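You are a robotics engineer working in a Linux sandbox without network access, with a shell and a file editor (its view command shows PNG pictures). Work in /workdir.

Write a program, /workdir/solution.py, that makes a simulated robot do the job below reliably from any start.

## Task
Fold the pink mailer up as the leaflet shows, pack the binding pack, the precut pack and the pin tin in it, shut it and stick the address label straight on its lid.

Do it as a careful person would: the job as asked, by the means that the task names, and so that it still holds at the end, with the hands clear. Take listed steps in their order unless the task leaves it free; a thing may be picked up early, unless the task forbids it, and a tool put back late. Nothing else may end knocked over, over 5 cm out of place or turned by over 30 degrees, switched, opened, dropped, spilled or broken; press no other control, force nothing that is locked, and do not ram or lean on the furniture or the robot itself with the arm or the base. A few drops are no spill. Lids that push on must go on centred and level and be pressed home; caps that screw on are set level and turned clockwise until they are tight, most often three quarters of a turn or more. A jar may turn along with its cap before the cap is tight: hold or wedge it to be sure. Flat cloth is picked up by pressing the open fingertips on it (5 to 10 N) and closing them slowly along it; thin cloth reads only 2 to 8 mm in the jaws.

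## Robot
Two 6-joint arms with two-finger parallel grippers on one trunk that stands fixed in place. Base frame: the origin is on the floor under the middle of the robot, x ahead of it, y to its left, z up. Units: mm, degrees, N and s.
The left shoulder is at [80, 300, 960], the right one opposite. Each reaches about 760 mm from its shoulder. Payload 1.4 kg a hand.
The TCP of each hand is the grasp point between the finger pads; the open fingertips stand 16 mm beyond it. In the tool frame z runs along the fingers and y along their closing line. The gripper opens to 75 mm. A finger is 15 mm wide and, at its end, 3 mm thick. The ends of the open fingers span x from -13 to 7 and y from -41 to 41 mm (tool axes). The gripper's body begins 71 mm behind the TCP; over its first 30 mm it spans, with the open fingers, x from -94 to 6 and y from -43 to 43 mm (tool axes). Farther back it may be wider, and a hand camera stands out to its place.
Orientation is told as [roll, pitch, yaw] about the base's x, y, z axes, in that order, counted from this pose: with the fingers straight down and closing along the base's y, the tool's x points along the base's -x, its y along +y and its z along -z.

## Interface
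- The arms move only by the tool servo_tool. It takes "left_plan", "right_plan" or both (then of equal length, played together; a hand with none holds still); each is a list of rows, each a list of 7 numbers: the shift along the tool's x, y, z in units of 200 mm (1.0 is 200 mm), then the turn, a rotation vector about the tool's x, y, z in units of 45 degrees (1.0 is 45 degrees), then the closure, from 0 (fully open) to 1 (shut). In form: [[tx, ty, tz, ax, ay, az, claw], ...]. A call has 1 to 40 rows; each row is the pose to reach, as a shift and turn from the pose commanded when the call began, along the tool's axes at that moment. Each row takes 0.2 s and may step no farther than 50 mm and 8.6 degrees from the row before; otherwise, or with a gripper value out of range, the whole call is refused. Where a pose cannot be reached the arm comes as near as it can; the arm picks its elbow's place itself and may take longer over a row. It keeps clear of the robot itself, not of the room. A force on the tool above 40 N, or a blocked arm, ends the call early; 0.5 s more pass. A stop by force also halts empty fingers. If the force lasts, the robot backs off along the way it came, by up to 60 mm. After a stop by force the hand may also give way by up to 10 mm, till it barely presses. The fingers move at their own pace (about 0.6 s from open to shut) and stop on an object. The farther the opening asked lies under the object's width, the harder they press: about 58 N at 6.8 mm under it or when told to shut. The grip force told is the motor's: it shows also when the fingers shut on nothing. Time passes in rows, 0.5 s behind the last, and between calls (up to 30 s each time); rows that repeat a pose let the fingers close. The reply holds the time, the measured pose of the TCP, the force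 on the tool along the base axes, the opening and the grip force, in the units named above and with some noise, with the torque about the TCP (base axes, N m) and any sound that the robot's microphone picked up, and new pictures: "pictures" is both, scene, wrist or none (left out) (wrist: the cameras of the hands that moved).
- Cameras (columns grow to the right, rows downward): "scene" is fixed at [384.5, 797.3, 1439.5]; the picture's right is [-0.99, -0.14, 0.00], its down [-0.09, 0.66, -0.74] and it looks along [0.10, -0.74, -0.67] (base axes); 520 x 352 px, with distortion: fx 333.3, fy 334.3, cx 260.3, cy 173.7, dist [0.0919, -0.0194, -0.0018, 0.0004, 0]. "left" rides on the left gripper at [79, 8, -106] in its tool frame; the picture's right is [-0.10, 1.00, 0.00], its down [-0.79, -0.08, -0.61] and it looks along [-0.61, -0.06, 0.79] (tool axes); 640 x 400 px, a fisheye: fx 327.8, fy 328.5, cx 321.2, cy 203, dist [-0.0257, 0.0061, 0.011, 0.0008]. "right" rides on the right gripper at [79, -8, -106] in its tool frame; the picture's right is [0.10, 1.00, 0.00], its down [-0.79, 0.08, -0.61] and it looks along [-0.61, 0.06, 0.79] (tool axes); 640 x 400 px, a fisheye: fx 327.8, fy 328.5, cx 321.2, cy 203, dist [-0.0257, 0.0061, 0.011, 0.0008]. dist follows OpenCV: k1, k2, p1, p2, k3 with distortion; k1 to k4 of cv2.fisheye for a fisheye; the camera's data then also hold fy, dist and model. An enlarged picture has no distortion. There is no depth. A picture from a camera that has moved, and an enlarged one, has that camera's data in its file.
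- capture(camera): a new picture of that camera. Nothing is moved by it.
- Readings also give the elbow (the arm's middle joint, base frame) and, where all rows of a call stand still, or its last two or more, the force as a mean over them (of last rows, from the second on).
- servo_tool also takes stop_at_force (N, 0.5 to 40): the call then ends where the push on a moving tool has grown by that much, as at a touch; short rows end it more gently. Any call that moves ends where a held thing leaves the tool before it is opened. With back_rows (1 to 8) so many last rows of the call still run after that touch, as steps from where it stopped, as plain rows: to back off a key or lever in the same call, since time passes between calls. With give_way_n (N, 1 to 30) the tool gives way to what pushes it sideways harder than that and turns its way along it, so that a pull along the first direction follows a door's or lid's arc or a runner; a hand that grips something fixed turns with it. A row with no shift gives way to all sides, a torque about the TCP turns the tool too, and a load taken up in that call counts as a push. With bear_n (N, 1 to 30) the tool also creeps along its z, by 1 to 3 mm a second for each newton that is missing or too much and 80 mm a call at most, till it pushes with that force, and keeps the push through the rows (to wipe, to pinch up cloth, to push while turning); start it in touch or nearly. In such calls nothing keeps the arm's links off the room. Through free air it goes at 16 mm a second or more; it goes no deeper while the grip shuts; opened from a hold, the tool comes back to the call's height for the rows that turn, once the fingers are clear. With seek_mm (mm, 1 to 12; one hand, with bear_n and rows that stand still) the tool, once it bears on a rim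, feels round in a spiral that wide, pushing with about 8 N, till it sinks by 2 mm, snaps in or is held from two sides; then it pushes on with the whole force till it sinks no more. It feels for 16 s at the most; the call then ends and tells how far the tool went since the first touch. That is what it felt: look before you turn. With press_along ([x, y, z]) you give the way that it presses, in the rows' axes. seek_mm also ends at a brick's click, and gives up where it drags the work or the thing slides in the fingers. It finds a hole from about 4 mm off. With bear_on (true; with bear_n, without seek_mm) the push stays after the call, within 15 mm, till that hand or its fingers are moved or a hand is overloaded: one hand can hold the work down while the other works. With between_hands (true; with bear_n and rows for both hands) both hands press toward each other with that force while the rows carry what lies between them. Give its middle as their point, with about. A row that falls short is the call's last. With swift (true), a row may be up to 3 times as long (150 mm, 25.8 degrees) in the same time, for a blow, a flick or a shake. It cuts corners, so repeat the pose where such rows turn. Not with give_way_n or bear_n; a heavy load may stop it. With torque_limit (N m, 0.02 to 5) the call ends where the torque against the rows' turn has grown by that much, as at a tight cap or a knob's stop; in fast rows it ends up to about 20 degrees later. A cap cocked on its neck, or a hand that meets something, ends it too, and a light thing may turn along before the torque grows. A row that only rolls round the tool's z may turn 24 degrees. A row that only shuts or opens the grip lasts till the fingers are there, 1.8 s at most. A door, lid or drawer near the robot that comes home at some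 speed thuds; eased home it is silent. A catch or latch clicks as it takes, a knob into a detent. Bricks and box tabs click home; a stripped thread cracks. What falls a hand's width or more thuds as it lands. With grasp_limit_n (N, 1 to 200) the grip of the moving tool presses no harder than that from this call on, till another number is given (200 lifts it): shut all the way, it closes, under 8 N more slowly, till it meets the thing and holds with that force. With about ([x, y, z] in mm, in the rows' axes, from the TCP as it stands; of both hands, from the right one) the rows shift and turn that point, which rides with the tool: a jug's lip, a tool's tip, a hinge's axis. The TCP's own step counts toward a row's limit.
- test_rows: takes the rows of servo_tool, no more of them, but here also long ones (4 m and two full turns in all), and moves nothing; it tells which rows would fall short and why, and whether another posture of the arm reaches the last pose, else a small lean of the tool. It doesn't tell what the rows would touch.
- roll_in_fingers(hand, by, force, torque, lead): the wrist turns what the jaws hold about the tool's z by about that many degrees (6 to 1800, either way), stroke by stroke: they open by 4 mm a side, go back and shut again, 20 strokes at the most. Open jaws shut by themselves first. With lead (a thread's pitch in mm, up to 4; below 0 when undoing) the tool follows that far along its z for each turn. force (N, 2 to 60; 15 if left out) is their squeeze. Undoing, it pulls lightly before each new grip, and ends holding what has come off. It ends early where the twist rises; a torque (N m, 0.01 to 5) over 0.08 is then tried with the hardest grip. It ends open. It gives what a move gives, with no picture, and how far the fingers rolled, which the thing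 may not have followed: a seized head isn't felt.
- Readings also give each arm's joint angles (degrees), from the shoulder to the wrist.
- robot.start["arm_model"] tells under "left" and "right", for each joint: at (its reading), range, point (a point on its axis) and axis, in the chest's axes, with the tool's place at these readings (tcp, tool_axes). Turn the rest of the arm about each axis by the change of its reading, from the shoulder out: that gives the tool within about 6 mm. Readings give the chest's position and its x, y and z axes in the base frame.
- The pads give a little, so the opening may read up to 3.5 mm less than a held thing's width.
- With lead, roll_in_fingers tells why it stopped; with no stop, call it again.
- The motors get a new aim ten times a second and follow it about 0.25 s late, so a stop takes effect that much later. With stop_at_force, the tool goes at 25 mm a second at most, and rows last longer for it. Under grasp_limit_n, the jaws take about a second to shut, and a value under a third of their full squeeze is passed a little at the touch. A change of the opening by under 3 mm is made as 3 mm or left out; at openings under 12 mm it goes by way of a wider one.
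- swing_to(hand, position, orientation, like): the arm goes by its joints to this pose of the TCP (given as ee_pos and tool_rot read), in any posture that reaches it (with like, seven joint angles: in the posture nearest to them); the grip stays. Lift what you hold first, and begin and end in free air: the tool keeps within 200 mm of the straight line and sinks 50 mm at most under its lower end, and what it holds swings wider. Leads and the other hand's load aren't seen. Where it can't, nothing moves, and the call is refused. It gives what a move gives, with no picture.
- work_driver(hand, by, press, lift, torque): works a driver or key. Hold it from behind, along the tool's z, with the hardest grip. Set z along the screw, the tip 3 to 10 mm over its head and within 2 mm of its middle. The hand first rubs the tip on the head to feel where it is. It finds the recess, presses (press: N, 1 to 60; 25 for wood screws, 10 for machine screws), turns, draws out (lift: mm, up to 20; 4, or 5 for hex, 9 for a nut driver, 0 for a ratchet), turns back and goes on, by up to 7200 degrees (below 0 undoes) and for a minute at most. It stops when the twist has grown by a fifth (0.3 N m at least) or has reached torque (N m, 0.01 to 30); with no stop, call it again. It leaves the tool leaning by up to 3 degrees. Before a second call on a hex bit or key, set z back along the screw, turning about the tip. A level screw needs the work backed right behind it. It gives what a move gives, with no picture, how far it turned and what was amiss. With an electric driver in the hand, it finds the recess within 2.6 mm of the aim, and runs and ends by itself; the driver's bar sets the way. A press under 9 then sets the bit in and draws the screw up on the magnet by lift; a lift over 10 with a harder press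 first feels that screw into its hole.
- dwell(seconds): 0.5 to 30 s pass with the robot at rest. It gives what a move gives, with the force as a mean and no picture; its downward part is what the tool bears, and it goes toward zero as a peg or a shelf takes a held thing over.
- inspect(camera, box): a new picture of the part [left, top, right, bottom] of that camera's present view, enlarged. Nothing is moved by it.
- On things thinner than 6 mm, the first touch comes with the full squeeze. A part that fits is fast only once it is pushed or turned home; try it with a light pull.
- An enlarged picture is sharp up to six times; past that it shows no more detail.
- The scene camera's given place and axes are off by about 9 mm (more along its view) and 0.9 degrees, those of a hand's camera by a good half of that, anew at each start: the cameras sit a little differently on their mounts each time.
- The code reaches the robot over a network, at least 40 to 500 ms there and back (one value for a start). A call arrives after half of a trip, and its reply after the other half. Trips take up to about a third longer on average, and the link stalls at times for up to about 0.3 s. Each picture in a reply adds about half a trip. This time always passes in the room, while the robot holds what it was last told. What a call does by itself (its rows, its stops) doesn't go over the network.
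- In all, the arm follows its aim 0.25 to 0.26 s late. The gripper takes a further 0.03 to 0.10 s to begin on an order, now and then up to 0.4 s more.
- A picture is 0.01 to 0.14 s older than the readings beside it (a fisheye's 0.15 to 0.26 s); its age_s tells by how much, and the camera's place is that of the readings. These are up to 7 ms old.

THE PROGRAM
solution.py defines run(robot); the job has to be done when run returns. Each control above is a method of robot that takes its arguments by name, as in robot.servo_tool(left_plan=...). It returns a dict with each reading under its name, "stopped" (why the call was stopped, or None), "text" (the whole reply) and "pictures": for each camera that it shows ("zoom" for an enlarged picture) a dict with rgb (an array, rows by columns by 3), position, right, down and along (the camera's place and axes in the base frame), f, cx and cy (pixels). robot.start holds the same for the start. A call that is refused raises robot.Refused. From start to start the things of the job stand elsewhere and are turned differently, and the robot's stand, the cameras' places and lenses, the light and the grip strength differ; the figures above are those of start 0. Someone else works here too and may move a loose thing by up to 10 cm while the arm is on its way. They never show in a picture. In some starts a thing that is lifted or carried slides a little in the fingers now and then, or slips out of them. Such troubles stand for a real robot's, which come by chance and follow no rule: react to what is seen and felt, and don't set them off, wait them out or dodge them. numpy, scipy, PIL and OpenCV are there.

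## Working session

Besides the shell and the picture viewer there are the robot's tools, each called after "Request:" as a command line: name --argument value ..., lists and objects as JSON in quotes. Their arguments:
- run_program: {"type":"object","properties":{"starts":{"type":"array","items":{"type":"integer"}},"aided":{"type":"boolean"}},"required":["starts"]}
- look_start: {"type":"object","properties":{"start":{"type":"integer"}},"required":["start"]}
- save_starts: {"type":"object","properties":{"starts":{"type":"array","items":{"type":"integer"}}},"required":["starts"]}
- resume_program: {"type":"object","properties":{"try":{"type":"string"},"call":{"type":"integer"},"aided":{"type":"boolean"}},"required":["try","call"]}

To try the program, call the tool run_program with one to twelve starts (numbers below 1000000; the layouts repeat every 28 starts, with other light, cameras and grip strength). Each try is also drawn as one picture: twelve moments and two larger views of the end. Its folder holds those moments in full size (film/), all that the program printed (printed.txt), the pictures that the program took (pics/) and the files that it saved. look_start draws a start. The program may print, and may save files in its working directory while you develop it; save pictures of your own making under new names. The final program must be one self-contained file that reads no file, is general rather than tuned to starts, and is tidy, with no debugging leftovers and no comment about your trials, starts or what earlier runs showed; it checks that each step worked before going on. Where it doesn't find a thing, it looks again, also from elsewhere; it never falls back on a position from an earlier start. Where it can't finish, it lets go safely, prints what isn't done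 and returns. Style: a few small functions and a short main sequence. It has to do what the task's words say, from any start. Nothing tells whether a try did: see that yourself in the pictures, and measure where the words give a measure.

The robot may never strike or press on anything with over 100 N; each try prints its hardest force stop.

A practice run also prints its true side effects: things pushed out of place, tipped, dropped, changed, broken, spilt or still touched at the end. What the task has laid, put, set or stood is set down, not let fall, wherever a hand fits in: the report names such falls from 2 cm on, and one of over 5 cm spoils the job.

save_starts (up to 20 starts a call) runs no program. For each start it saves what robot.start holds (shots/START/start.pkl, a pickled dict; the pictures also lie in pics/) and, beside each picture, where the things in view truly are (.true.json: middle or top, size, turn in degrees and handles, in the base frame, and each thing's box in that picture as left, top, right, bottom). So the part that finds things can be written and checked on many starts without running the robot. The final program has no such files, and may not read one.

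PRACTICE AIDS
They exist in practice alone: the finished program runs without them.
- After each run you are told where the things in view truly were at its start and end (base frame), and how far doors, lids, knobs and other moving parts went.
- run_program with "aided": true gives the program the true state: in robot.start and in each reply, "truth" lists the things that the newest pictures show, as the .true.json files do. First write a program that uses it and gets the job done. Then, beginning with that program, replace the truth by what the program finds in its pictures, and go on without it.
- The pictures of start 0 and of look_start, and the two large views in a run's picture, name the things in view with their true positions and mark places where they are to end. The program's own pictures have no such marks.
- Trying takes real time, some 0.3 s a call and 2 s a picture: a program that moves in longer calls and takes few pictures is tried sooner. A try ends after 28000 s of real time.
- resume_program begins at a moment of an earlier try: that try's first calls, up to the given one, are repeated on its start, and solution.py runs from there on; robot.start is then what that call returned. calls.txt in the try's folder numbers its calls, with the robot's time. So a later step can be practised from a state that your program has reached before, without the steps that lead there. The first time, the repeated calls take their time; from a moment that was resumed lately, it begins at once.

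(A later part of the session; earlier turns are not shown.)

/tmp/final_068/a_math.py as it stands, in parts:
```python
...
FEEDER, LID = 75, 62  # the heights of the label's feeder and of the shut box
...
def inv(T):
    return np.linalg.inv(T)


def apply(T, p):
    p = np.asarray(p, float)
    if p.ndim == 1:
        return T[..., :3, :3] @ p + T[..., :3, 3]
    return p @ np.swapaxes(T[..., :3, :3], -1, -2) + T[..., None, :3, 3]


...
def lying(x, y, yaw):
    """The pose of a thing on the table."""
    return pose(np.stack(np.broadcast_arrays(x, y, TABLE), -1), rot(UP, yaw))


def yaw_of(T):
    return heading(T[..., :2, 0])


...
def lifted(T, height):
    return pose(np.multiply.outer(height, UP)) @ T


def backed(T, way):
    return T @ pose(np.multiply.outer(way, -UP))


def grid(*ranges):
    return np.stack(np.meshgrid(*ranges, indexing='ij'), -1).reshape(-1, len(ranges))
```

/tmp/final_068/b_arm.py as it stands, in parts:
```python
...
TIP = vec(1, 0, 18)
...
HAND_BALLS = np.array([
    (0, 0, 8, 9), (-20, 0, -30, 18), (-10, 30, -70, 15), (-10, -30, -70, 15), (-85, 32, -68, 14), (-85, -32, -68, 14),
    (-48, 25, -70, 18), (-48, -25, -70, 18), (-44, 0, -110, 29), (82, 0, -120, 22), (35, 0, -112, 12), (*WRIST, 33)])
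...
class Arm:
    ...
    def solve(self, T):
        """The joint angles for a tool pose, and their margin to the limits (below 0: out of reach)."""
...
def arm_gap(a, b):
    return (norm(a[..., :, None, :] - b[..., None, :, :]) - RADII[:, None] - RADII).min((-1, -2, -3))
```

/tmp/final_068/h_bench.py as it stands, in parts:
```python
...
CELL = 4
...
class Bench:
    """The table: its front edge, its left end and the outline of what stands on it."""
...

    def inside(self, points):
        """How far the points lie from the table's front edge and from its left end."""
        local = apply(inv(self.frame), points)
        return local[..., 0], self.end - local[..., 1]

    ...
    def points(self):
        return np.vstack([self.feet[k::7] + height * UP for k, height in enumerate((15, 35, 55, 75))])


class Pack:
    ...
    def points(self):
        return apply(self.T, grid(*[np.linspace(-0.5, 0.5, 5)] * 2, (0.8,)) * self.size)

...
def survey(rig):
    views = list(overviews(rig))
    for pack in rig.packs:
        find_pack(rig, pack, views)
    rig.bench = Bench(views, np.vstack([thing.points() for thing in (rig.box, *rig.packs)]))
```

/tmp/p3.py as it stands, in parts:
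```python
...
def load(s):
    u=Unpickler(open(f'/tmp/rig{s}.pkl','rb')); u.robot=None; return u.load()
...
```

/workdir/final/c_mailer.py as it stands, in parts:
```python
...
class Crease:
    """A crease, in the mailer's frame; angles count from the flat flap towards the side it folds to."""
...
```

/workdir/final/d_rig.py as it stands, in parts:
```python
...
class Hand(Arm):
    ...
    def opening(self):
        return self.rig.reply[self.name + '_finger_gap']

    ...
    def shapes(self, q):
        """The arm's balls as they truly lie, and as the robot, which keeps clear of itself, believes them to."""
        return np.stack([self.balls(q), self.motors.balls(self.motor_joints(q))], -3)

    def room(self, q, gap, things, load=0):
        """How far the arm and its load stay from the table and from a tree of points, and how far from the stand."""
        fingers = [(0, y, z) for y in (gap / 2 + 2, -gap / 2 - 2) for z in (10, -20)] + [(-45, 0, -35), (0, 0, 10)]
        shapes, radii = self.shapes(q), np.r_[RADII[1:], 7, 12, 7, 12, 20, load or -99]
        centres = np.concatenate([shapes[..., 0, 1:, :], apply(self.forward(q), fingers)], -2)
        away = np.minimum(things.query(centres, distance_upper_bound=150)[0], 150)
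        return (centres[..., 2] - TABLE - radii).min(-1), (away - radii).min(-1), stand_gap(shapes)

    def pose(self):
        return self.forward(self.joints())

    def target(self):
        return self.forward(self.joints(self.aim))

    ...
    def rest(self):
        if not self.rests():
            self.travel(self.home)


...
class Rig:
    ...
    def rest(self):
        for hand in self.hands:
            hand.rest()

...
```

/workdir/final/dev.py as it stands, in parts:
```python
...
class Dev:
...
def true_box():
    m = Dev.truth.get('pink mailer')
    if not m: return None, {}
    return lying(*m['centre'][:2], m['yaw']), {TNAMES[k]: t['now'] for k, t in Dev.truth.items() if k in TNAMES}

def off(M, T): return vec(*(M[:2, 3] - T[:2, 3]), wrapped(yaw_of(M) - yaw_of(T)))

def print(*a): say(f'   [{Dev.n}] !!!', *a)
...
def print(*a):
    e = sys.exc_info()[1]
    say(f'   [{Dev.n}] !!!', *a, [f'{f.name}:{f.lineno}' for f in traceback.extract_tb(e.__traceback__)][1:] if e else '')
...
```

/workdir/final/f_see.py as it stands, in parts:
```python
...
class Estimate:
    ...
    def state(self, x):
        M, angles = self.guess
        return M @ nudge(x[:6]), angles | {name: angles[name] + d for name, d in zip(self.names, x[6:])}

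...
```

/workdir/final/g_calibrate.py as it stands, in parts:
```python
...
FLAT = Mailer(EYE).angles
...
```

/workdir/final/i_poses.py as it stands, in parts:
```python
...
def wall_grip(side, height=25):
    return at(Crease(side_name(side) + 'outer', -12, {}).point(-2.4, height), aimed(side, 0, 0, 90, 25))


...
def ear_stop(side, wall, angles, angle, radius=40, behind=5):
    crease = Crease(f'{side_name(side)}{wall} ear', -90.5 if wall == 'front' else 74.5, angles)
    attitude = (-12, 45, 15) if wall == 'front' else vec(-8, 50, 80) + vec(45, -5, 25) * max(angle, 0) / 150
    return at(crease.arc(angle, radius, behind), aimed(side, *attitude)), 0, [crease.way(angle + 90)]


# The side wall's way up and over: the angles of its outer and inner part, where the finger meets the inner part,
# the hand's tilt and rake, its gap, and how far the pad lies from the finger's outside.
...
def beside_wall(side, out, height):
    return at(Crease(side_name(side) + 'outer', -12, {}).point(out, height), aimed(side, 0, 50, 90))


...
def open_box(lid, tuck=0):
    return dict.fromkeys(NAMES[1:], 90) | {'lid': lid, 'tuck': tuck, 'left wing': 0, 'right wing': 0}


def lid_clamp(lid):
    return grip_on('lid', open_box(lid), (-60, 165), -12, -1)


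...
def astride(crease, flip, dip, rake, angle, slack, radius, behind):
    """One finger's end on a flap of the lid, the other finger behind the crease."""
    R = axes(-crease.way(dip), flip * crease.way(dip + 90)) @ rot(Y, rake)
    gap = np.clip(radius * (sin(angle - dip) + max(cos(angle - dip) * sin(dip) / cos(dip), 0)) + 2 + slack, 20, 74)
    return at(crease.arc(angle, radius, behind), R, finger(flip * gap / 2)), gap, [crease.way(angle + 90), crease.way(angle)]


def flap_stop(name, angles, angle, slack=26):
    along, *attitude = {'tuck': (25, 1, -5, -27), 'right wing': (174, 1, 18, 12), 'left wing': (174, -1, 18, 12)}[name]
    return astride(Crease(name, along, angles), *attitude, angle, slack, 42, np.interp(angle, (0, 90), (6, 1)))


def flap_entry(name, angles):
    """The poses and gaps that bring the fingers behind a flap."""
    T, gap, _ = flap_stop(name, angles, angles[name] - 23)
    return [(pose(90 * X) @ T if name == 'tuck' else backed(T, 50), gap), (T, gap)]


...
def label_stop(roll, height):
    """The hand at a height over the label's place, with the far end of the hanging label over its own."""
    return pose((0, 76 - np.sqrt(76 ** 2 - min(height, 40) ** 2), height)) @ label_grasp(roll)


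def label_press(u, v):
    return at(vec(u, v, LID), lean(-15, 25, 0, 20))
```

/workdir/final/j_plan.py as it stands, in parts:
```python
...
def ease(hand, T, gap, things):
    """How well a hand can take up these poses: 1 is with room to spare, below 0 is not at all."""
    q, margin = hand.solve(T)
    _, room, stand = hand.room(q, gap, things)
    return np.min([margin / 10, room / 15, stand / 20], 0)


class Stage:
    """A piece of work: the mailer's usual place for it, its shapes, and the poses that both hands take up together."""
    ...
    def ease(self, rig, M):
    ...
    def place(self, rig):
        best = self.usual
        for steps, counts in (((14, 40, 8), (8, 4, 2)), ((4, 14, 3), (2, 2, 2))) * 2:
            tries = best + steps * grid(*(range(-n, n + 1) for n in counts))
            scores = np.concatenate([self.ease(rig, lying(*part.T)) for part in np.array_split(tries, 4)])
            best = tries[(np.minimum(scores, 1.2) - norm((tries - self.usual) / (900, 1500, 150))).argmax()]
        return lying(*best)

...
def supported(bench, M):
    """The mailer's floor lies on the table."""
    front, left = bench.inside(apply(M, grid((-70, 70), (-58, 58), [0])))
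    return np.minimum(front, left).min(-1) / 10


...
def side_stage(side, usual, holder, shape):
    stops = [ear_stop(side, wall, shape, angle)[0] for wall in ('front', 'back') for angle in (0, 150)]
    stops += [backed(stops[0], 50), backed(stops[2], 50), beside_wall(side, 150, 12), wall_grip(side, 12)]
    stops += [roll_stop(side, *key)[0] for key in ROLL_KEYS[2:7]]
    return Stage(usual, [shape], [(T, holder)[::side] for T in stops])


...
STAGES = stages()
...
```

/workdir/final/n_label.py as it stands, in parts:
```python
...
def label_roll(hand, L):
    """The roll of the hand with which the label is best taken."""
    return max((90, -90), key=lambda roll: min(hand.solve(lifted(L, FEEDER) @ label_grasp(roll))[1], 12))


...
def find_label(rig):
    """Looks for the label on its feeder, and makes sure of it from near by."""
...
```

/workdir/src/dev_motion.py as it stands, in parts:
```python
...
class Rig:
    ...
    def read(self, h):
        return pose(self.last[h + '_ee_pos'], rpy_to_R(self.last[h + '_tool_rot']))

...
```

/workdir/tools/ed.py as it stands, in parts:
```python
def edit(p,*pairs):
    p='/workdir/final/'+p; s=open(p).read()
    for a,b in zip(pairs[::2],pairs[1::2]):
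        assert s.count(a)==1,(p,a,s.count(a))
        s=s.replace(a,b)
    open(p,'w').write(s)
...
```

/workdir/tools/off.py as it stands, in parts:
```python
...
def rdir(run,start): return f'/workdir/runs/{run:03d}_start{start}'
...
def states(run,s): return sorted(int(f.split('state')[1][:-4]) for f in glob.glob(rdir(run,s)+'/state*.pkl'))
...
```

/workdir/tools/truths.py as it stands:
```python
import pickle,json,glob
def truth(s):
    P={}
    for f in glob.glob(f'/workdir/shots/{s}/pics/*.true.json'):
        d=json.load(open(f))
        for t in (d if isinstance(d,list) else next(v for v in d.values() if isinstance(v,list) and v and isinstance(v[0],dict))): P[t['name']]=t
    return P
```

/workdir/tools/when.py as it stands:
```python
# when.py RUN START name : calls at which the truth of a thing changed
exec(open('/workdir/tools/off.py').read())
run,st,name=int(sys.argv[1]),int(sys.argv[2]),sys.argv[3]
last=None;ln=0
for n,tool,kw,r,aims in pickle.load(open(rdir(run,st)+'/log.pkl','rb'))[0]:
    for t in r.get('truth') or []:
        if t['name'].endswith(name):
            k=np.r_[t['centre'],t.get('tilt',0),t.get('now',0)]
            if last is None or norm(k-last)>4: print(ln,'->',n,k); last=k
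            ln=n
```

```bash
cd /workdir && cat > /tmp/e1.py <<'E'
exec(open('tools/ed.py').read())
edit('h_bench.py',
"""    def inside(self, points):""",
"""    def add_feeder(self, L):
        \"\"\"Puts the feeder's own outline, with the label's free end, in the place of its rough one.\"\"\"
        parts = (range(-60, 61, CELL), range(-21, 100, CELL)), (range(-30, 31, CELL), range(-45, -21, CELL))
        feeder = apply(L, np.vstack([grid(*part, [0]) for part in parts]))
        self.feet = np.vstack([self.feet[cKDTree(feeder).query(self.feet)[0] > 30], feeder])
        self.tree = cKDTree(self.feet[:, :2])

    def inside(self, points):""",
"""    rig.bench = Bench(views, np.vstack([thing.points() for thing in (rig.box, *rig.packs)]))
""","""    rig.bench = Bench(views, np.vstack([thing.points() for thing in (rig.box, *rig.packs)]))
    rig.bench.add_feeder(find_label(rig))
    rig.rest()
""")
edit('i_poses.py',
"""# The side wall's way up and over""",
"""def ear_entry(side, wall, angles, angle):
    \"\"\"The poses that bring the fingers behind an ear.\"\"\"
    T = ear_stop(side, wall, angles, angle, *((48, 20) if angle < 30 else (40, 14)))[0]
    return np.array([lifted(backed(T, 55), 40), backed(T, 45), T])


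# The side wall's way up and over""")
edit('j_plan.py',
"""    stops = [ear_stop(side, wall, shape, angle)[0] for wall in ('front', 'back') for angle in (0, 150)]
    stops += [backed(stops[0], 50), backed(stops[2], 50), beside_wall(side, 150, 12), wall_grip(side, 12)]
""","""    stops = [*ear_entry(side, 'front', shape, 0)[1:], *ear_entry(side, 'back', shape, -45)]
    stops += [ear_stop(side, wall, shape, angle)[0] for wall, angle in (('front', 150), ('back', 0), ('back', 150))]
    stops += [beside_wall(side, 150, 12), wall_grip(side, 12)]
""")
E
python3 /tmp/e1.py; tools/b.sh exp/f0.py
cat > tools/feed.py <<'E'
exec(open('/workdir/tools/rigs.py').read())
def fed():
    """planned rigs with the true feeder added"""
    out={}
    for s,(run,n,L,E) in sorted(pickle.load(open('/tmp/lab.pkl','rb')).items()):
        rig=state(run,s,n)[0]; rig.bench.add_feeder(L); rig.L=L; out[s]=rig
    return out
E
cat > /tmp/t3.py <<'E'
exec(open('/workdir/tools/feed.py').read())
for s,rig in fed().items():
    out=[]
    for k in ('left','right','lid'):
        M=STAGES[k].place(rig); out.append(f'{k} {np.int32([*M[:2,3],yaw_of(M)])} {STAGES[k].ease(rig,M):.1f}')
    print(s,int(rig.bench.edge[0]),np.int32([*rig.L[:2,3],yaw_of(rig.L)]),*out,sep='  ')
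E
time python3 /tmp/t3.py
```

```text
0  290  [ 569 -163  -87]  left [444 130 -72] 1.2  right [ 406  -60 -107] 1.4  lid [409 -14 -75] 0.6
1  201  [ 486 -405 -123]  left [450  50 -72] 2.4  right [ 444   -6 -104] 1.3  lid [421 -14 -74] 0.9
2  299  [ 642 -230  -80]  left [450  50 -72] 2.4  right [ 424  -46 -107] 1.2  lid [433 -40 -77] 0.7
3  247  [ 598 -242  -80]  left [450  50 -72] 1.7  right [ 430  100 -104] 1.3  lid [425 -40 -77] 1.0
4  304  [ 692 -383  -89]  left [450  50 -72] 2.5  right [ 450  -20 -104] 1.7  lid [429 -40 -77] 1.0
5  361  [ 676 -375  -89]  left [452  50 -72] 1.4  right [ 450  -20 -104] 1.6  lid [439 -40 -80] 0.8
6  295  [ 564 -428  -54]  left [450  50 -72] 2.4  right [ 450  -20 -104] 1.7  lid [421 -40 -77] 1.0
7  241  [ 589 -266 -124]  left [450  50 -72] 2.3  right [ 426   60 -104] 1.2  lid [419 -40 -77] 0.8
8  306  [ 613 -232  -60]  left [450  50 -72] 1.7  right [ 406  -60 -107] 1.4  lid [429 -40 -77] 0.9
9  184  [ 487 -255 -115]  left [450  62 -72] 1.4  right [ 408   86 -104] 1.2  lid [379 -80 -82] -0.0
10  248  [ 483 -380 -116]  left [450  50 -72] 2.2  right [ 440   -8 -107] 1.4  lid [425 -14 -74] 0.7
11  293  [ 595 -226  -82]  left [448  64 -72] 1.6  right [ 420  -86 -109] 1.3  lid [425 -40 -77] 1.1
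12  290  [ 536 -233 -130]  left [450  62 -72] 1.3  right [ 442   98 -101] 1.3  lid [405 -40 -80] 0.5
13  310  [ 641 -139  -83]  left [444  50 -72] 1.3  right [ 450  -20 -104] 1.4  lid [425 -26 -77] 1.1
14  254  [ 528 -274  -92]  left [450  50 -72] 2.0  right [ 456   72 -104] 1.2  lid [407 -66 -82] 0.6
15  344  [ 671 -330  -78]  left [450  50 -72] 2.3  right [ 450  -20 -104] 1.6  lid [429 -40 -77] 1.0
16  247  [ 583 -367 -122]  left [450  50 -72] 2.3  right [ 450  -20 -104] 1.7  lid [415 -26 -77] 0.9
17  352  [ 704 -206  -56]  left [450  50 -72] 2.3  right [ 450  -20 -104] 1.7  lid [431 -40 -77] 0.7
19  312  [ 606 -119 -108]  left [420  24 -75] 1.3  right [ 434  -32 -104] 1.2  lid [417 -40 -77] 0.9
20  251  [ 474 -415  -62]  left [450  50 -72] 2.6  right [ 450    6 -104] 1.2  lid [407   0 -71] 0.6
23  263  [ 503 -439  -64]  left [450  50 -72] 2.6  right [ 450  -20 -104] 1.4  lid [417 -14 -74] 0.9
25  346  [ 696 -182  -96]  left [450  50 -72] 2.5  right [ 450  -20 -104] 1.6  lid [429 -40 -77] 0.8
26  204  [ 518 -234  -79]  left [450  76 -72] 1.3  right [ 446  126 -104] 1.2  lid [395 -40 -80] 0.2
real	3m31.954s
user	3m10.412s
sys	0m18.842s
```

```bash
cd /workdir && cat > /tmp/t4.py <<'E'
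exec(open('/workdir/tools/feed.py').read())
R=fed(); st=STAGES['lid']
names=['b0','b100','t0','t100','p0','p100','clamp','tE','t0','t150','rE','r0','r150','lE','l0','l150','hook','L90','L90w','L-90','L-90w']
for s,p in ((9,(379,-80,-82)),(26,(395,-40,-80)),(12,(405,-40,-80)),(0,(409,-14,-75)),(20,(407,0,-71)),(4,(429,-40,-77))):
    rig=R[s]; M=lying(*p)
    print(s,'roll',label_roll(rig.right,rig.L),'outline',rig.bench.room(apply(M,st.outline)).min().round(),'sup',supported(rig.bench,M).round(1))
    print('   ',' | '.join(f'{n}: {e}' for n,e,pair in zip(names,ez(rig,M,st.pairs).split(' | '),st.pairs) if Stage((0,0,0),[FLAT],[pair],lambda b,M:9).__class__ and min([ease(h,M@T,30,cKDTree(rig.bench.points())) for h,T in zip(rig.hands,pair) if T is not None]+[arm_gap(*(h.shapes(h.solve(M@T)[0]) for h,T in zip(rig.hands,pair)))/20 if all(T is not None for T in pair) else 9])<1.3))
up=open_box(-8,70)
for n,T in (('E',flap_entry('right wing',up)[0][0]),('0',flap_stop('right wing',up,0)[0]),('150',flap_stop('right wing',up,150)[0])):
    print(n,'tip',apply(T,TIP).round(),'z',T[:3,2],'x',T[:3,0],'y',T[:3,1]); b=np.c_[apply(T,HAND_BALLS[:,:3]),HAND_BALLS[:,3]]; print(b[(b[:,2]-b[:,3])<100].round())
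E
python3 /tmp/t4.py
```

```text
9 roll 90 outline 2.0 sup 12.7
    rE: l27/99 r12/99/t9 g233 | r0: l27/99 r10/99/t20 g193 | r150: l27/99 r13/99/t3 g116 | L90: l50/99 r27/8 g48 | L90w: l50/99 r25/-1 g70 | L-90: l50/99 r6/16 g48 | L-90w: l50/99 r2/3 g69
26 roll 90 outline 14.0 sup 12.2
    clamp: l10/99 | rE: l23/99 r13/99 g233 | r0: l23/99 r13/99/t15 g193 | r150: l23/99 r17/99/t4 g119 | L90: l48/99 r35/19 g44 | L90w: l48/99 r32/4 g66 | L-90: l48/99 r7/32 g44 | L-90w: l48/99 r4/14 g66
12 roll 90 outline 24.0 sup 4.5
    clamp: l12/99 | r0: l25/99 r14/99/t10 g182 | r150: l25/99 r18/99/t9 g107 | L90w: l50/99 r33/10 g70 | L-90: l50/99 r9/40 g48 | L-90w: l50/99 r7/22 g70
0 roll 90 outline 2.0 sup 4.4
    rE: l27/99 r9/98 g231 | r0: l27/99 r9/99 g189 | hook: r13/99 | L90w: l52/99 r34/13 g70 | L-90: l52/99 r8/41 g48 | L-90w: l52/99 r6/32 g65
20 roll -90 outline 100.0 sup 8.0
    clamp: l10/99 | tE: l18/99 r9/99 g202 | rE: l24/99 r6/88/t12 g233 | hook: r9/99 | L90w: l48/99 r34/13 g62 | L-90: l48/99 r10/42 g37 | L-90w: l48/99 r9/36 g59
4 roll 90 outline 100.0 sup 5.3
    t100: l12/99 | clamp: l12/99 | rE: l26/99 r10/90 g233 | r0: l26/99 r10/99 g193 | hook: r12/99 | L-90: l47/99 r12/46 g48 | L-90w: l47/99 r11/39 g70
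E tip [171.  84. 124.] z [-0.93  0.27 -0.25] x [ 0.2  -0.2  -0.96] y [-0.31 -0.94  0.13]
[[315.  30.  80.  22.]]
0 tip [131.  85. 113.] z [-0.93  0.27 -0.25] x [ 0.2  -0.2  -0.96] y [-0.31 -0.94  0.13]
[[276.  32.  70.  22.]]
150 tip [ 58.  72. 115.] z [-0.93  0.27 -0.25] x [ 0.2  -0.2  -0.96] y [-0.31 -0.94  0.13]
[[203.  19.  72.  22.]]
```

```bash
cd /workdir && cat > /tmp/t5.py <<'E'
exec(open('/workdir/tools/feed.py').read())
R=fed(); st=STAGES['lid']; P=st.pairs
def wing(lid,along,dip,rake):
    up=open_box(lid,70); c=Crease('right wing',along,up)
    def f(a): return astride(c,1,dip,rake,a,26,42,np.interp(a,(0,90),(6,1)))[0]
    return [(lid_clamp(lid),T) for T in (backed(f(-23),50),f(0),f(150))]
def lab(roll,rise): return [(label_press(0,25),pose((0,-w,LID+rise*w/22))@label_stop(roll,13)) for w in (0,22)]
V={'split A':lambda r:P[:13],'split B':lambda r:P[7:8]*0+[(lid_clamp(-8),P[13][1])]+P[13:17]+lab(r,0),'roll only':lambda r:P[:17]+lab(r,0),'rise':lambda r:P[:17]+lab(r,10),
 'lid-25':lambda r:P[:10]+wing(-25,174,18,12)+P[13:17]+lab(r,10),'182/18':lambda r:P[:10]+wing(-8,182,18,18)+P[13:17]+lab(r,10),'-25/182/18':lambda r:P[:10]+wing(-25,182,18,18)+P[13:17]+lab(r,10)}
for s in (9,26,12,0,20):
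    rig=R[s]; out=[]
    for k,f in V.items():
        S2=Stage(st.usual,[open_box(-42)],f(label_roll(rig.right,rig.L))); M=S2.place(rig); out.append(f'{k} {np.int32([*M[:2,3],yaw_of(M)])} {S2.ease(rig,M):.1f}')
    print(s,*out,sep=' | ')
E
time python3 /tmp/t5.py
```

```text
9 | split A [349 -54 -83] 1.1 | split B [425 -40 -77] 1.3 | roll only [401 -40 -93] 0.5 | rise [389 -54 -90] 0.6 | lid-25 [389 -26 -93] 0.6 | 182/18 [393 -12 -90] 0.6 | -25/182/18 [389 -54 -90] 0.6
26 | split A [339 -68 -83] 1.2 | split B [419 -54 -64] 1.2 | roll only [407   2 -88] 0.6 | rise [399  14 -87] 0.7 | lid-25 [399  14 -87] 0.7 | 182/18 [401 -28 -82] 0.7 | -25/182/18 [399 -14 -84] 0.6
12 | split A [385 -52 -79] 1.3 | split B [425 -40 -77] 1.3 | roll only [411 -40 -88] 0.8 | rise [407 -40 -82] 0.9 | lid-25 [407 -40 -85] 0.9 | 182/18 [407 -40 -82] 1.0 | -25/182/18 [407 -40 -85] 0.9
0 | split A [383  52 -83] 1.0 | split B [423 -26 -96] 1.2 | roll only [415  14 -86] 0.9 | rise [407   0 -77] 0.9 | lid-25 [405 -54 -88] 1.0 | 182/18 [407   0 -77] 1.0 | -25/182/18 [405 -54 -88] 1.0
20 | split A [327 -80 -85] 1.0 | split B [423 -52 -74] 1.2 | roll only [391  12 -69] 0.8 | rise [391  12 -69] 0.8 | lid-25 [411   0 -77] 0.2 | 182/18 [403   2 -71] 0.8 | -25/182/18 [405 -28 -80] -0.0
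real	1m21.325s
user	1m14.561s
sys	0m6.499s
```

```bash
cd /workdir && for s in 7 17; do awk '/^== 8/{p=1} p; /^== 9/{exit}' runs/070_start$s/out.txt | cut -c1-150; python3 tools/when.py 70 $s 'binding pack' | tail -7; done; cat > /tmp/t6.py <<'E'
exec(open('/workdir/tools/off.py').read())
for s,lo,hi in ((7,622,636),(17,634,645)):
    rig,k,n,S.Dev.truth,_=[x for x in (state(70,s,n) for n in states(70,s)) if x[1]==10][0]; S.Dev.rig=rig; M=rig.box.M; Mt=true_box()[0]
    for n,tool,kw,r,aims in pickle.load(open(rdir(70,s)+'/log.pkl','rb'))[0]:
        if lo<=n<=hi and 'left_ee_pos' in r:
            rig.reply=r; h=rig.right; h.aim=aims['right'][0]
            t=[t for t in r.get('truth') or [] if t['name']=='binding pack']
            print(s,n,tool,'tip',apply(inv(M)@h.pose(),TIP).round(),'aim',apply(inv(M)@h.target(),TIP).round(),h.opening(),r['right_grip_force'],[(apply(inv(Mt),x['centre']).round(),x['tilt']) for x in t])
E
python3 /tmp/t6.py
```

```text
== 8 build the right wall done: call 607 t=1322 cpu=35 mem=196
[608] look 127/0.80 true [ 427  -26  741 -107    0] off [-10.1   4.8   0.1] rbe=-45(90) lid=-43(-47)
[630] look 195/0.82 true [424 -44 741 -78   0] off [-7.7  4.4  1. ] rbe=-45(90) lid=-44(-47)
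   [631] *** {'stopped': 'stopped in row 4 (right hand): the held thing left the tool; the commanded pose is now the measured one'}
   [631] !!! stopped in row 4 (right hand): the held thing left the tool; the commanded pose is now the measured one ['stow:1929', 'put:2366', 'put:14
[640] look 135/0.82 true [424 -44 741 -78   0] off [-8.2  5.1  1. ] rbe=-45(90) lid=-44
[641] look 136/0.82 true [424 -44 741 -78   0] off [-8.2  5.1  1. ] rbe=-45(90) lid=-44
[646] look 201/0.79 true [424 -44 741 -78   0] off [-7.9  5.2  1. ] rbe=-45(90) lid=-44
== 9 pack the binding pack done: call 646 t=1419 cpu=37 mem=196
746 -> 747 [425. -60. 750.   0.   0.]
756 -> 757 [420. -60. 751.   1.   0.]
758 -> 759 [415. -61. 753.   2.   0.]
762 -> 763 [419. -61. 752.   1.   0.]
764 -> 765 [424. -60. 750.   0.   0.]
830 -> 831 [430. -60. 750.   0.   0.]
838 -> 839 [434. -58. 750.   0.   0.]
== 8 build the right wall done: call 616 t=1247 cpu=34 mem=196
[617] look 117/0.85 true [ 451  -29  741 -105    0] off [ 1.2 11.4  1.5] lid=-42
[640] look 210/0.86 true [430 -53 741 -78   0] off [ 3.4 10.1  0.8] lid=-42
   [641] *** {'stopped': 'stopped in row 4 (right hand): the held thing left the tool; the commanded pose is now the measured one'}
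   [641] !!! stopped in row 4 (right hand): the held thing left the tool; the commanded pose is now the measured one ['stow:1929', 'put:2366', 'put:14
   [642] *** {'stopped': 'stopped in row 1 (right hand): the held thing left the tool; the commanded pose is now the measured one'}
[651] look 139/0.84 true [430 -53 741 -78   0] off [ 2.6 11.4  0.8] lid=-42
[652] look 139/0.83 true [430 -53 741 -78   0] off [ 2.6 11.5  0.8] lid=-42
[657] look 221/0.83 true [430 -53 741 -78   0] off [ 3.4 10.2  0.8] lid=-42
== 9 pack the binding pack done: call 657 t=1337 cpu=35 mem=196
635 -> 636 [432. -57. 847.   0.   0.]
640 -> 641 [433. -57. 750.   0.   0.]
730 -> 731 [437. -58. 750.   0.   0.]
758 -> 759 [442. -64. 750.   0.   0.]
772 -> 773 [436. -63. 750.   0.   0.]
815 -> 816 [440. -64. 750.   0.   0.]
850 -> 851 [444. -63. 750.   0.   0.]
7 622 servo_tool tip [ 349. -178.    7.] aim [ 347. -178.    6.] 60.2 0.1 [(array([ 349., -176.,    8.]), 0)]
7 623 servo_tool tip [ 348. -179.    6.] aim [ 347. -178.    6.] 38.9 11.4 [(array([ 349., -177.,    8.]), 0)]
7 624 servo_tool tip [ 361. -192.   56.] aim [ 363. -191.   59.] 38.9 11.5 [(array([ 362., -189.,   59.]), 0)]
7 625 servo_tool tip [ 48. -59. 200.] aim [ 48. -58. 200.] 38.9 11.4 [(array([ 48., -58., 202.]), 3)]
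7 626 servo_tool tip [  8.   0. 103.] aim [  9.   3. 103.] 38.9 11.0 [(array([  8.,   2., 105.]), 0)]
7 627 swing_to tip [  9.   1. 104.] aim [  9.   3. 103.] 38.9 10.7 [(array([  8.,   2., 105.]), 0)]
7 629 servo_tool tip [  9.   1. 104.] aim [  9.   3. 103.] 38.9 12.0 [(array([  8.,   2., 105.]), 0)]
7 631 servo_tool tip [ 8.  4. 34.] aim [ 9.  4. 33.] 19.3 0.2 [(array([ 6.,  5., 10.]), 0)]
7 632 servo_tool tip [ 8.  4. 34.] aim [ 8.  4. 34.] 0.0 25.3 [(array([ 6.,  5., 10.]), 0)]
7 633 servo_tool tip [ 8.  4. 34.] aim [ 8.  4. 34.] 0.0 25.4 [(array([ 6.,  5., 10.]), 0)]
7 634 swing_to tip [ 8.  4. 34.] aim [ 8.  4. 34.] 0.0 25.3 [(array([ 6.,  5., 10.]), 0)]
7 635 servo_tool tip [ 8.  4. 34.] aim [ 8.  4. 34.] 15.1 0.0 [(array([ 6.,  5., 10.]), 0)]
7 636 servo_tool tip [  9. -18. 106.] aim [  8. -17. 110.] 15.1 0.1 [(array([ 6.,  5., 10.]), 0)]
17 634 servo_tool tip [317.  40.   6.] aim [318.  40.   4.] 38.9 12.1 [(array([314.,  34.,   8.]), 0)]
17 635 servo_tool tip [300.  43.  52.] aim [298.  44.  59.] 38.9 13.0 [(array([299.,  38.,  55.]), 1)]
17 636 servo_tool tip [  5.   1. 103.] aim [  5.   2. 103.] 38.9 12.6 [(array([  4.,   1., 107.]), 0)]
17 637 swing_to tip [  5.   2. 103.] aim [  5.   2. 103.] 38.9 13.0 [(array([  4.,   2., 107.]), 0)]
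17 639 servo_tool tip [  5.   2. 103.] aim [  5.   2. 103.] 38.9 12.3 [(array([  4.,   2., 107.]), 0)]
17 641 servo_tool tip [ 8.  4. 35.] aim [ 8.  4. 33.] 19.3 0.1 [(array([ 5.,  2., 10.]), 0)]
17 642 servo_tool tip [ 8.  4. 35.] aim [ 8.  4. 35.] 0.0 25.5 [(array([ 5.,  2., 10.]), 0)]
17 643 servo_tool tip [ 8.  4. 35.] aim [ 8.  4. 35.] 0.0 25.2 [(array([ 5.,  2., 10.]), 0)]
17 644 servo_tool tip [ 8.  4. 35.] aim [ 8.  4. 35.] 0.0 25.6 [(array([ 5.,  2., 10.]), 0)]
17 645 swing_to tip [ 8.  4. 35.] aim [ 8.  4. 35.] 0.0 25.2 [(array([ 5.,  2., 10.]), 0)]
```

```bash
cd /workdir && for a in "11 pin tin" "12 binding pack" "3 binding pack" "9 binding pack"; do set -- $a; s=$1; shift; echo "-- $s"; python3 tools/when.py 70 $s "$*" | head -3 | tr '\n' ';'; echo; done; awk '/^== 14/{p=1} p; /^== 15/{exit}' runs/070_start9/out.txt | cut -c1-150; cat tools/hook.py; awk '/^== 4/{p=1} p; /^== 5/{exit}' runs/070_start10/out.txt | cut -c1-230; grep -h "hook_lid" runs/070_*/out.txt | cut -c1-130
```

```text
-- 11
0 -> 1 [560. 390. 749.   3.   0.];172 -> 173 [537. 404. 792.   3.   0.];173 -> 174 [593. 402. 797.   3.   0.];
-- 12
0 -> 1 [ 395. -293.  748.    0.    0.];143 -> 144 [ 348. -327.  748.    0.    0.];619 -> 620 [ 332. -315.  798.    0.    0.];
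-- 3
0 -> 1 [ 386. -327.  748.    0.    0.];144 -> 145 [ 478. -338.  748.    0.    0.];615 -> 616 [ 480. -321.  799.    1.    0.];
-- 9
0 -> 1 [ 380. -232.  748.    0.    0.];148 -> 149 [ 368. -242.  799.    1.    0.];149 -> 150 [ 273. -278.  801.    0.    0.];
== 14 fold the left wing done: call 954 t=1999 cpu=59 mem=196
[961] look 264/0.86 true [392 -80 741 -87   0] off [-17.2   5.2   1.3] rw=90 lid=-6 tuck=67 lw=93
[966] look 265/0.91 true [392 -80 741 -87   0] off [-15.9   5.3   1.3] rw=90 lid=-6 tuck=67 lw=93
[984] peek hook_lid true [405 -77 741 -85   0] off [-28.9   2.3  -0.7] rw=90 lid=71(45) tuck=91(67) lw=93
[1012] look 470/0.90 true [405 -77 741 -85   0] off [-16.8   5.7   1.4] rw=90(87) lid=55 tuck=54 lw=93(97)
   [1012] !!! the lid stands at 56 degrees ['shut:2031']
[1019] look 129/0.89 true [405 -77 741 -85   0] off [-17.    6.5   1.3] rw=90(87) lid=55 tuck=54 lw=93(98)
[1022] look 130/0.88 true [405 -77 741 -85   0] off [-17.2   7.1   1.3] rw=90(87) lid=55 tuck=54 lw=93(98)
[1032] look 178/0.91 true [405 -77 741 -85   0] off [-16.6   5.9   1.4] rw=90(87) lid=55 tuck=54 lw=93(98)
[1049] peek hook_lid true [405 -77 741 -85   0] off [-16.6   5.9   1.4] rw=90(87) lid=74(45) tuck=110(53) lw=93(98)
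[1066] look 97/0.84 true [413 -75 741 -80   0] off [-17.    6.1   0.8] rw=90(87) lid=91(87) tuck=88 lw=93(98)
== 15 shut the lid done: call 1066 t=2246 cpu=66 mem=196
exec(open('/workdir/tools/off.py').read())
run,st,lo,hi=map(int,sys.argv[1:5])
rig=state(run,st,[n for n in states(run,st) if n<=lo][-1])[0]; Dev.rig=rig; hand=rig.right
log=pickle.load(open(rdir(run,st)+'/log.pkl','rb'))[0]
est=[l for l in open(rdir(run,st)+'/out.txt') if '] look' in l and int(l[1:l.index(']')])<=lo][-1]
offs=np.array(est.split('off [')[1].split(']')[0].split(),float); M=None; A={}
for n,tool,kw,r,aims in log:
    T={t['name'].replace('pink mailer ',''):t for t in r.get('truth') or []}
    A|={k:t.get('now') for k,t in T.items()}
    if 'pink mailer' in T: m=T['pink mailer']; M=lying(m['centre'][0]+offs[0],m['centre'][1]+offs[1],m['yaw']+offs[2])
    if lo<=n<=hi and 'left_ee_pos' in r:
        rig.reply=r; g=hand.opening(); P=inv(M)@hand.pose(); Q=inv(M)@hand.forward(hand.joints(aims['right'][0]))
        f=lambda P,s:np.int32(apply(P,finger(s*g/2)))
        print(n,tool[:5],'gap',g,round(aims['right'][1]),'front',f(P,1),'aim',f(Q,1),'rear',f(P,-1),[A.get(k) for k in ('lid','tuck flap','back wall')],np.int32([*m['centre'],m['yaw'],m['tilt']]), 'T' if T else '')
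== 4 move the precut pack aside done: call 198 t=411 cpu=21 mem=196
[199] look 209/0.89 true [ 383  -60  741 -122    0] off [-4.7 -5.7 -0.6] 
[200] look 211/0.90 true [ 383  -60  741 -122    0] off [-4.8 -5.8 -0.6] 
[229] look 703/0.91 true [368 -39 741 -64   0] off [-3.7 -5.5 -0.9] 
[247] look 158/0.87 true [421   5 741  -7   0] off [-4.7 -6.7 -0.8] 
[262] look 191/0.92 true [437  30 741  13   0] off [-3.6 -6.9 -1. ] 
[274] look 278/0.85 true [437  30 741  13   0] off [-4.8 -6.8 -1.1] 
[286] tip 60/0.44 seen [ 0.1  2.8 24.6 -6.8  0.2 -1.4] true [ 0.5  4.4 26.  -7.  -0.5 -0.3] front z 40 (41) true [432  28 767  12   7] off [ 0.2 -4.8 -0.1] lo=-7(0) lt=-11(0) li=-11(0)
[294] tip 54/0.38 seen [-12.3 -10.   54.8  -8.5  -0.9  -1.8] true [-5.6  2.9 41.6 -8.9 -3.7 -1.8] front z 73 (58) true [426  25 783  10  10] off [ 6.2 -1.8  1.9] lo=-9(0) lt=-14(0) li=-14(0)
   [294] !!! the blank did not tip ['fold_front:1681', 'get_under_front:1667', 'tip_blank:1653']
[306] look 194/0.99 true [437  23 741  11   0] off [-3.5 -6.7 -1.5] li=-3
[307] look 192/0.98 true [437  23 741  11   0] off [-3.5 -6.6 -1.4] li=-3
[308] look 191/0.98 true [437  23 741  11   0] off [-3.5 -6.6 -1.4] li=-3
[319] look 274/0.85 true [437  23 741  11   0] off [-5.1 -7.8 -1.7] li=-3
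[330] tip 55/0.31 seen [-2.9 -4.8 24.9 -5.7  0.7  0. ] true [ 0.7  5.  22.3 -5.6  0.2  0. ] front z 38 (35) true [432  20 763   9   6] off [-0.1 -4.8  0.3] lo=-6(0) lt=-12(0) li=-14(0)
[338] tip 48/0.50 seen [-5.9  0.1 33.2 -7.6 -1.4 -2.2] true [-7.2  2.1 36.3 -7.5 -1.9 -1.8] front z 49 (51) true [424  16 777   8   8] off [ 7.9 -0.8  1.3] lo=-9(0) lt=-17(0) li=-19(0)
[352] look 259/0.76 true [430  34 741  12   0] off [-3.3 -5.3 -1.1] front=24(20) lo=4(0) lt=-4(0) li=-8(0)
[373] peek fold_front true [430  34 741  12   0] off [-3.3 -5.3 -1.1] front=138(45) li=-4(0)
[381] look 303/0.83 true [428  37 741  12   0] off [-2.4 -6.6 -1.6] front=83 li=-4(0)
== 5 raise the front wall done: call 383 t=753 cpu=31 mem=196
[822] peek hook_lid true [427   5 741 -71   0] off [-17.4 -12.1  -2.7] lw=90 rbe=-45(90) lid=72(45) tuck=101(68) rw=91
[871] peek hook_lid true [420  10 741 -76   0] off [ -8.5 -11.3  -1. ] rw=91 lid=70(45) lw=93 tuck=108(69)
[951] peek hook_lid true [436 -46 741 -80   0] off [-11.2   0.6   0.1] rbe=-37(90) rw=88 lid=71(45) lw=92 tuck=108(68)
[835] peek hook_lid true [442 -37 741 -80   0] off [-19.1  -7.5  -1.9] lw=89 lid=70(45) tuck=103(64) rw=91
[917] peek hook_lid true [448 -40 741 -76   0] off [-14.8  -6.6  -1.9] lw=92 lid=70(45) tuck=103(67) rw=91
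[862] peek hook_lid true [445 -57 741 -79   0] off [-1.6  6.6  0. ] rw=92 lid=69(45) lw=92 tuck=112(72)
[827] peek hook_lid true [409 -53 741 -81   0] off [-3.6  4.5  0.1] rw=88 lid=69(45) lw=90 tuck=108(65)
[850] peek hook_lid true [438 -41 741 -77   0] off [-10.4  -7.5  -1.1] lw=89 lid=70(45) tuck=113(70) rw=91
[821] peek hook_lid true [429 -41 741 -82   0] off [ 9.  -5.3 -0.2] rw=90 lw=90 lid=69(45) tuck=112(71)
[843] peek hook_lid true [430 -52 741 -79   0] off [-15.5  -1.   -0.7] rbe=-45(90) rw=90 lw=93 lid=72(45) tuck=102(72)
[812] peek hook_lid true [432 -41 741 -79   0] off [ 2.9 -8.7 -1.1] lw=92 tuck=115(68) lid=69(45) rw=91
[984] peek hook_lid true [405 -77 741 -85   0] off [-28.9   2.3  -0.7] rw=90 lid=71(45) tuck=91(67) lw=93
[1049] peek hook_lid true [405 -77 741 -85   0] off [-16.6   5.9   1.4] rw=90(87) lid=74(45) tuck=110(53) lw=93(98)
```

```bash
cd /workdir && python3 tools/hook.py 70 9 966 986 | cut -c1-150; python3 tools/hook.py 70 12 818 836 | cut -c1-150
```

```text
967 servo gap 56.2 56 front [ 25  42 202] aim [ 25  43 199] rear [ 25  97 217] [-6.5, 66.7, 90.0] [392 -80 741 -87   0] T
968 servo gap 53.6 53 front [ 25  33 184] aim [ 25  33 184] rear [ 25  85 198] [-2.4, 76.9, 90.0] [392 -80 741 -87   0] T
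969 servo gap 46.4 47 front [ 25  27 175] aim [ 24  27 175] rear [ 25  72 185] [0.8, 89.9, 90.0] [392 -80 741 -87   0] T
970 servo gap 43.3 42 front [ 25  21 168] aim [ 24  19 165] rear [ 25  64 177] [4.1, 98.8, 90.0] [392 -80 741 -87   0] T
971 servo gap 43.3 42 front [ 25  20 168] aim [ 24  18 163] rear [ 25  62 176] [4.8, 98.3, 90.0] [392 -80 741 -87   0] T
972 servo gap 34.6 34 front [ 25  14 158] aim [ 24  12 152] rear [ 25  48 163] [9.6, 112.8, 90.0] [392 -80 741 -87   0] T
973 servo gap 31.5 30 front [ 26  -2 145] aim [ 24   0 144] rear [ 26  28 149] [21.3, 117.0, 89.9] [392 -80 741 -87   0] T
974 servo gap 31.5 30 front [ 25 -12 147] aim [ 24  -7 146] rear [ 26  19 150] [24.2, 103.9, 90.0] [401 -78 741 -85   0] T
975 servo gap 31.5 30 front [ 25 -10 147] aim [ 24  -5 147] rear [ 26  20 151] [23.6, 103.5, 90.0] [401 -78 741 -85   0] T
976 servo gap 31.5 31 front [ 25 -16 142] aim [ 24 -15 140] rear [ 26  14 146] [27.7, 103.8, 90.0] [401 -78 741 -85   0] T
977 servo gap 31.5 31 front [ 24 -18 142] aim [ 24 -17 138] rear [ 25  13 145] [28.7, 103.3, 90.0] [401 -78 741 -85   0] T
978 servo gap 31.5 32 front [ 25 -30 129] aim [ 24 -28 128] rear [ 26   0 132] [39.0, 101.6, 90.1] [401 -78 741 -85   0] T
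979 servo gap 31.5 31 front [ 25 -39 119] aim [ 24 -38 118] rear [ 26  -8 125] [45.8, 100.4, 90.3] [402 -78 741 -85   0] T
980 servo gap 31.5 32 front [ 25 -46 107] aim [ 23 -45 107] rear [ 25 -16 117] [52.3, 99.3, 90.7] [402 -78 741 -85   0] T
981 servo gap 31.5 32 front [ 24 -51  94] aim [ 23 -50  95] rear [ 25 -23 109] [59.1, 96.4, 90.8] [402 -78 741 -85   0] T
982 servo gap 31.5 32 front [ 23 -55  84] aim [ 24 -55  83] rear [ 24 -30 103] [64.2, 93.0, 90.9] [404 -77 741 -85   0] T
983 servo gap 31.5 31 front [ 24 -58  70] aim [ 24 -60  68] rear [ 25 -36  93] [70.8, 90.8, 90.9] [405 -77 741 -85   0] T
985 servo gap 39.5 40 front [ 23 -69  69] aim [ 24 -72  68] rear [ 24 -36  91] [71.7, 71.6, 90.9] [405 -77 741 -85   0] T
986 servo gap 46.4 46 front [ 22 -78  72] aim [ 24 -84  68] rear [ 24 -36  90] [71.3, 67.8, 90.9] [405 -77 741 -85   0] T
819 servo gap 54.3 54 front [ 25  35 204] aim [ 25  35 200] rear [ 25  88 216] [-2.7, 62.7, 90.1] [432 -41 741 -81   0] T
820 servo gap 51.5 51 front [ 25  27 184] aim [ 25  26 184] rear [ 25  77 195] [-1.8, 77.7, 90.1] [432 -41 741 -81   0] T
821 servo gap 46.0 46 front [ 26  19 174] aim [ 24  18 173] rear [ 26  65 183] [1.9, 88.6, 90.1] [432 -41 741 -81   0] T
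822 servo gap 42.9 41 front [ 26  12 163] aim [ 23  12 162] rear [ 26  54 171] [6.5, 102.0, 90.1] [432 -41 741 -81   0] T
823 servo gap 34.0 34 front [ 26   6 153] aim [ 22   8 152] rear [ 26  40 158] [11.3, 114.5, 90.0] [432 -41 741 -81   0] T
824 servo gap 29.4 30 front [ 25  -4 145] aim [ 22  -2 144] rear [ 25  24 148] [20.2, 117.7, 90.1] [432 -41 741 -81   0] T
825 servo gap 29.6 31 front [ 25 -13 139] aim [ 21 -12 134] rear [ 25  15 142] [26.9, 117.0, 90.1] [432 -41 741 -81   0] T
826 servo gap 29.6 31 front [ 25 -13 137] aim [ 21 -12 131] rear [ 25  15 141] [26.9, 117.0, 90.1] [432 -41 741 -81   0] T
827 servo gap 30.4 32 front [ 24 -32 121] aim [ 23 -31 119] rear [ 24  -2 125] [42.0, 113.2, 90.4] [439 -38 741 -80   0] T
828 servo gap 30.4 32 front [ 25 -32 121] aim [ 24 -31 121] rear [ 25  -2 126] [42.0, 113.2, 90.4] [439 -38 741 -80   0] T
829 servo gap 30.4 32 front [ 25 -32 121] aim [ 25 -31 123] rear [ 26  -2 126] [41.7, 113.1, 90.5] [439 -38 741 -80   0] T
830 servo gap 30.2 32 front [ 25 -39 114] aim [ 25 -38 113] rear [ 25 -10 123] [46.4, 109.0, 90.9] [439 -38 741 -80   0] T
831 servo gap 30.4 32 front [ 26 -47  98] aim [ 27 -47  97] rear [ 27 -20 112] [56.0, 107.8, 91.0] [440 -37 741 -80   0] T
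832 servo gap 30.4 32 front [ 25 -52  83] aim [ 27 -53  83] rear [ 26 -28 101] [64.2, 106.5, 91.1] [441 -37 741 -80   0] T
833 servo gap 30.2 31 front [ 25 -55  72] aim [ 27 -56  69] rear [ 26 -34  93] [69.8, 103.5, 91.2] [442 -37 741 -80   0] T
834 servo gap 30.2 31 front [ 26 -54  71] aim [ 28 -57  66] rear [ 26 -34  93] [70.2, 103.1, 91.2] [442 -37 741 -80   0] T
836 servo gap 39.9 40 front [ 25 -67  68] aim [ 26 -69  68] rear [ 26 -34  90] [71.6, 102.6, 91.2] [442 -37 741 -80   0] T
```

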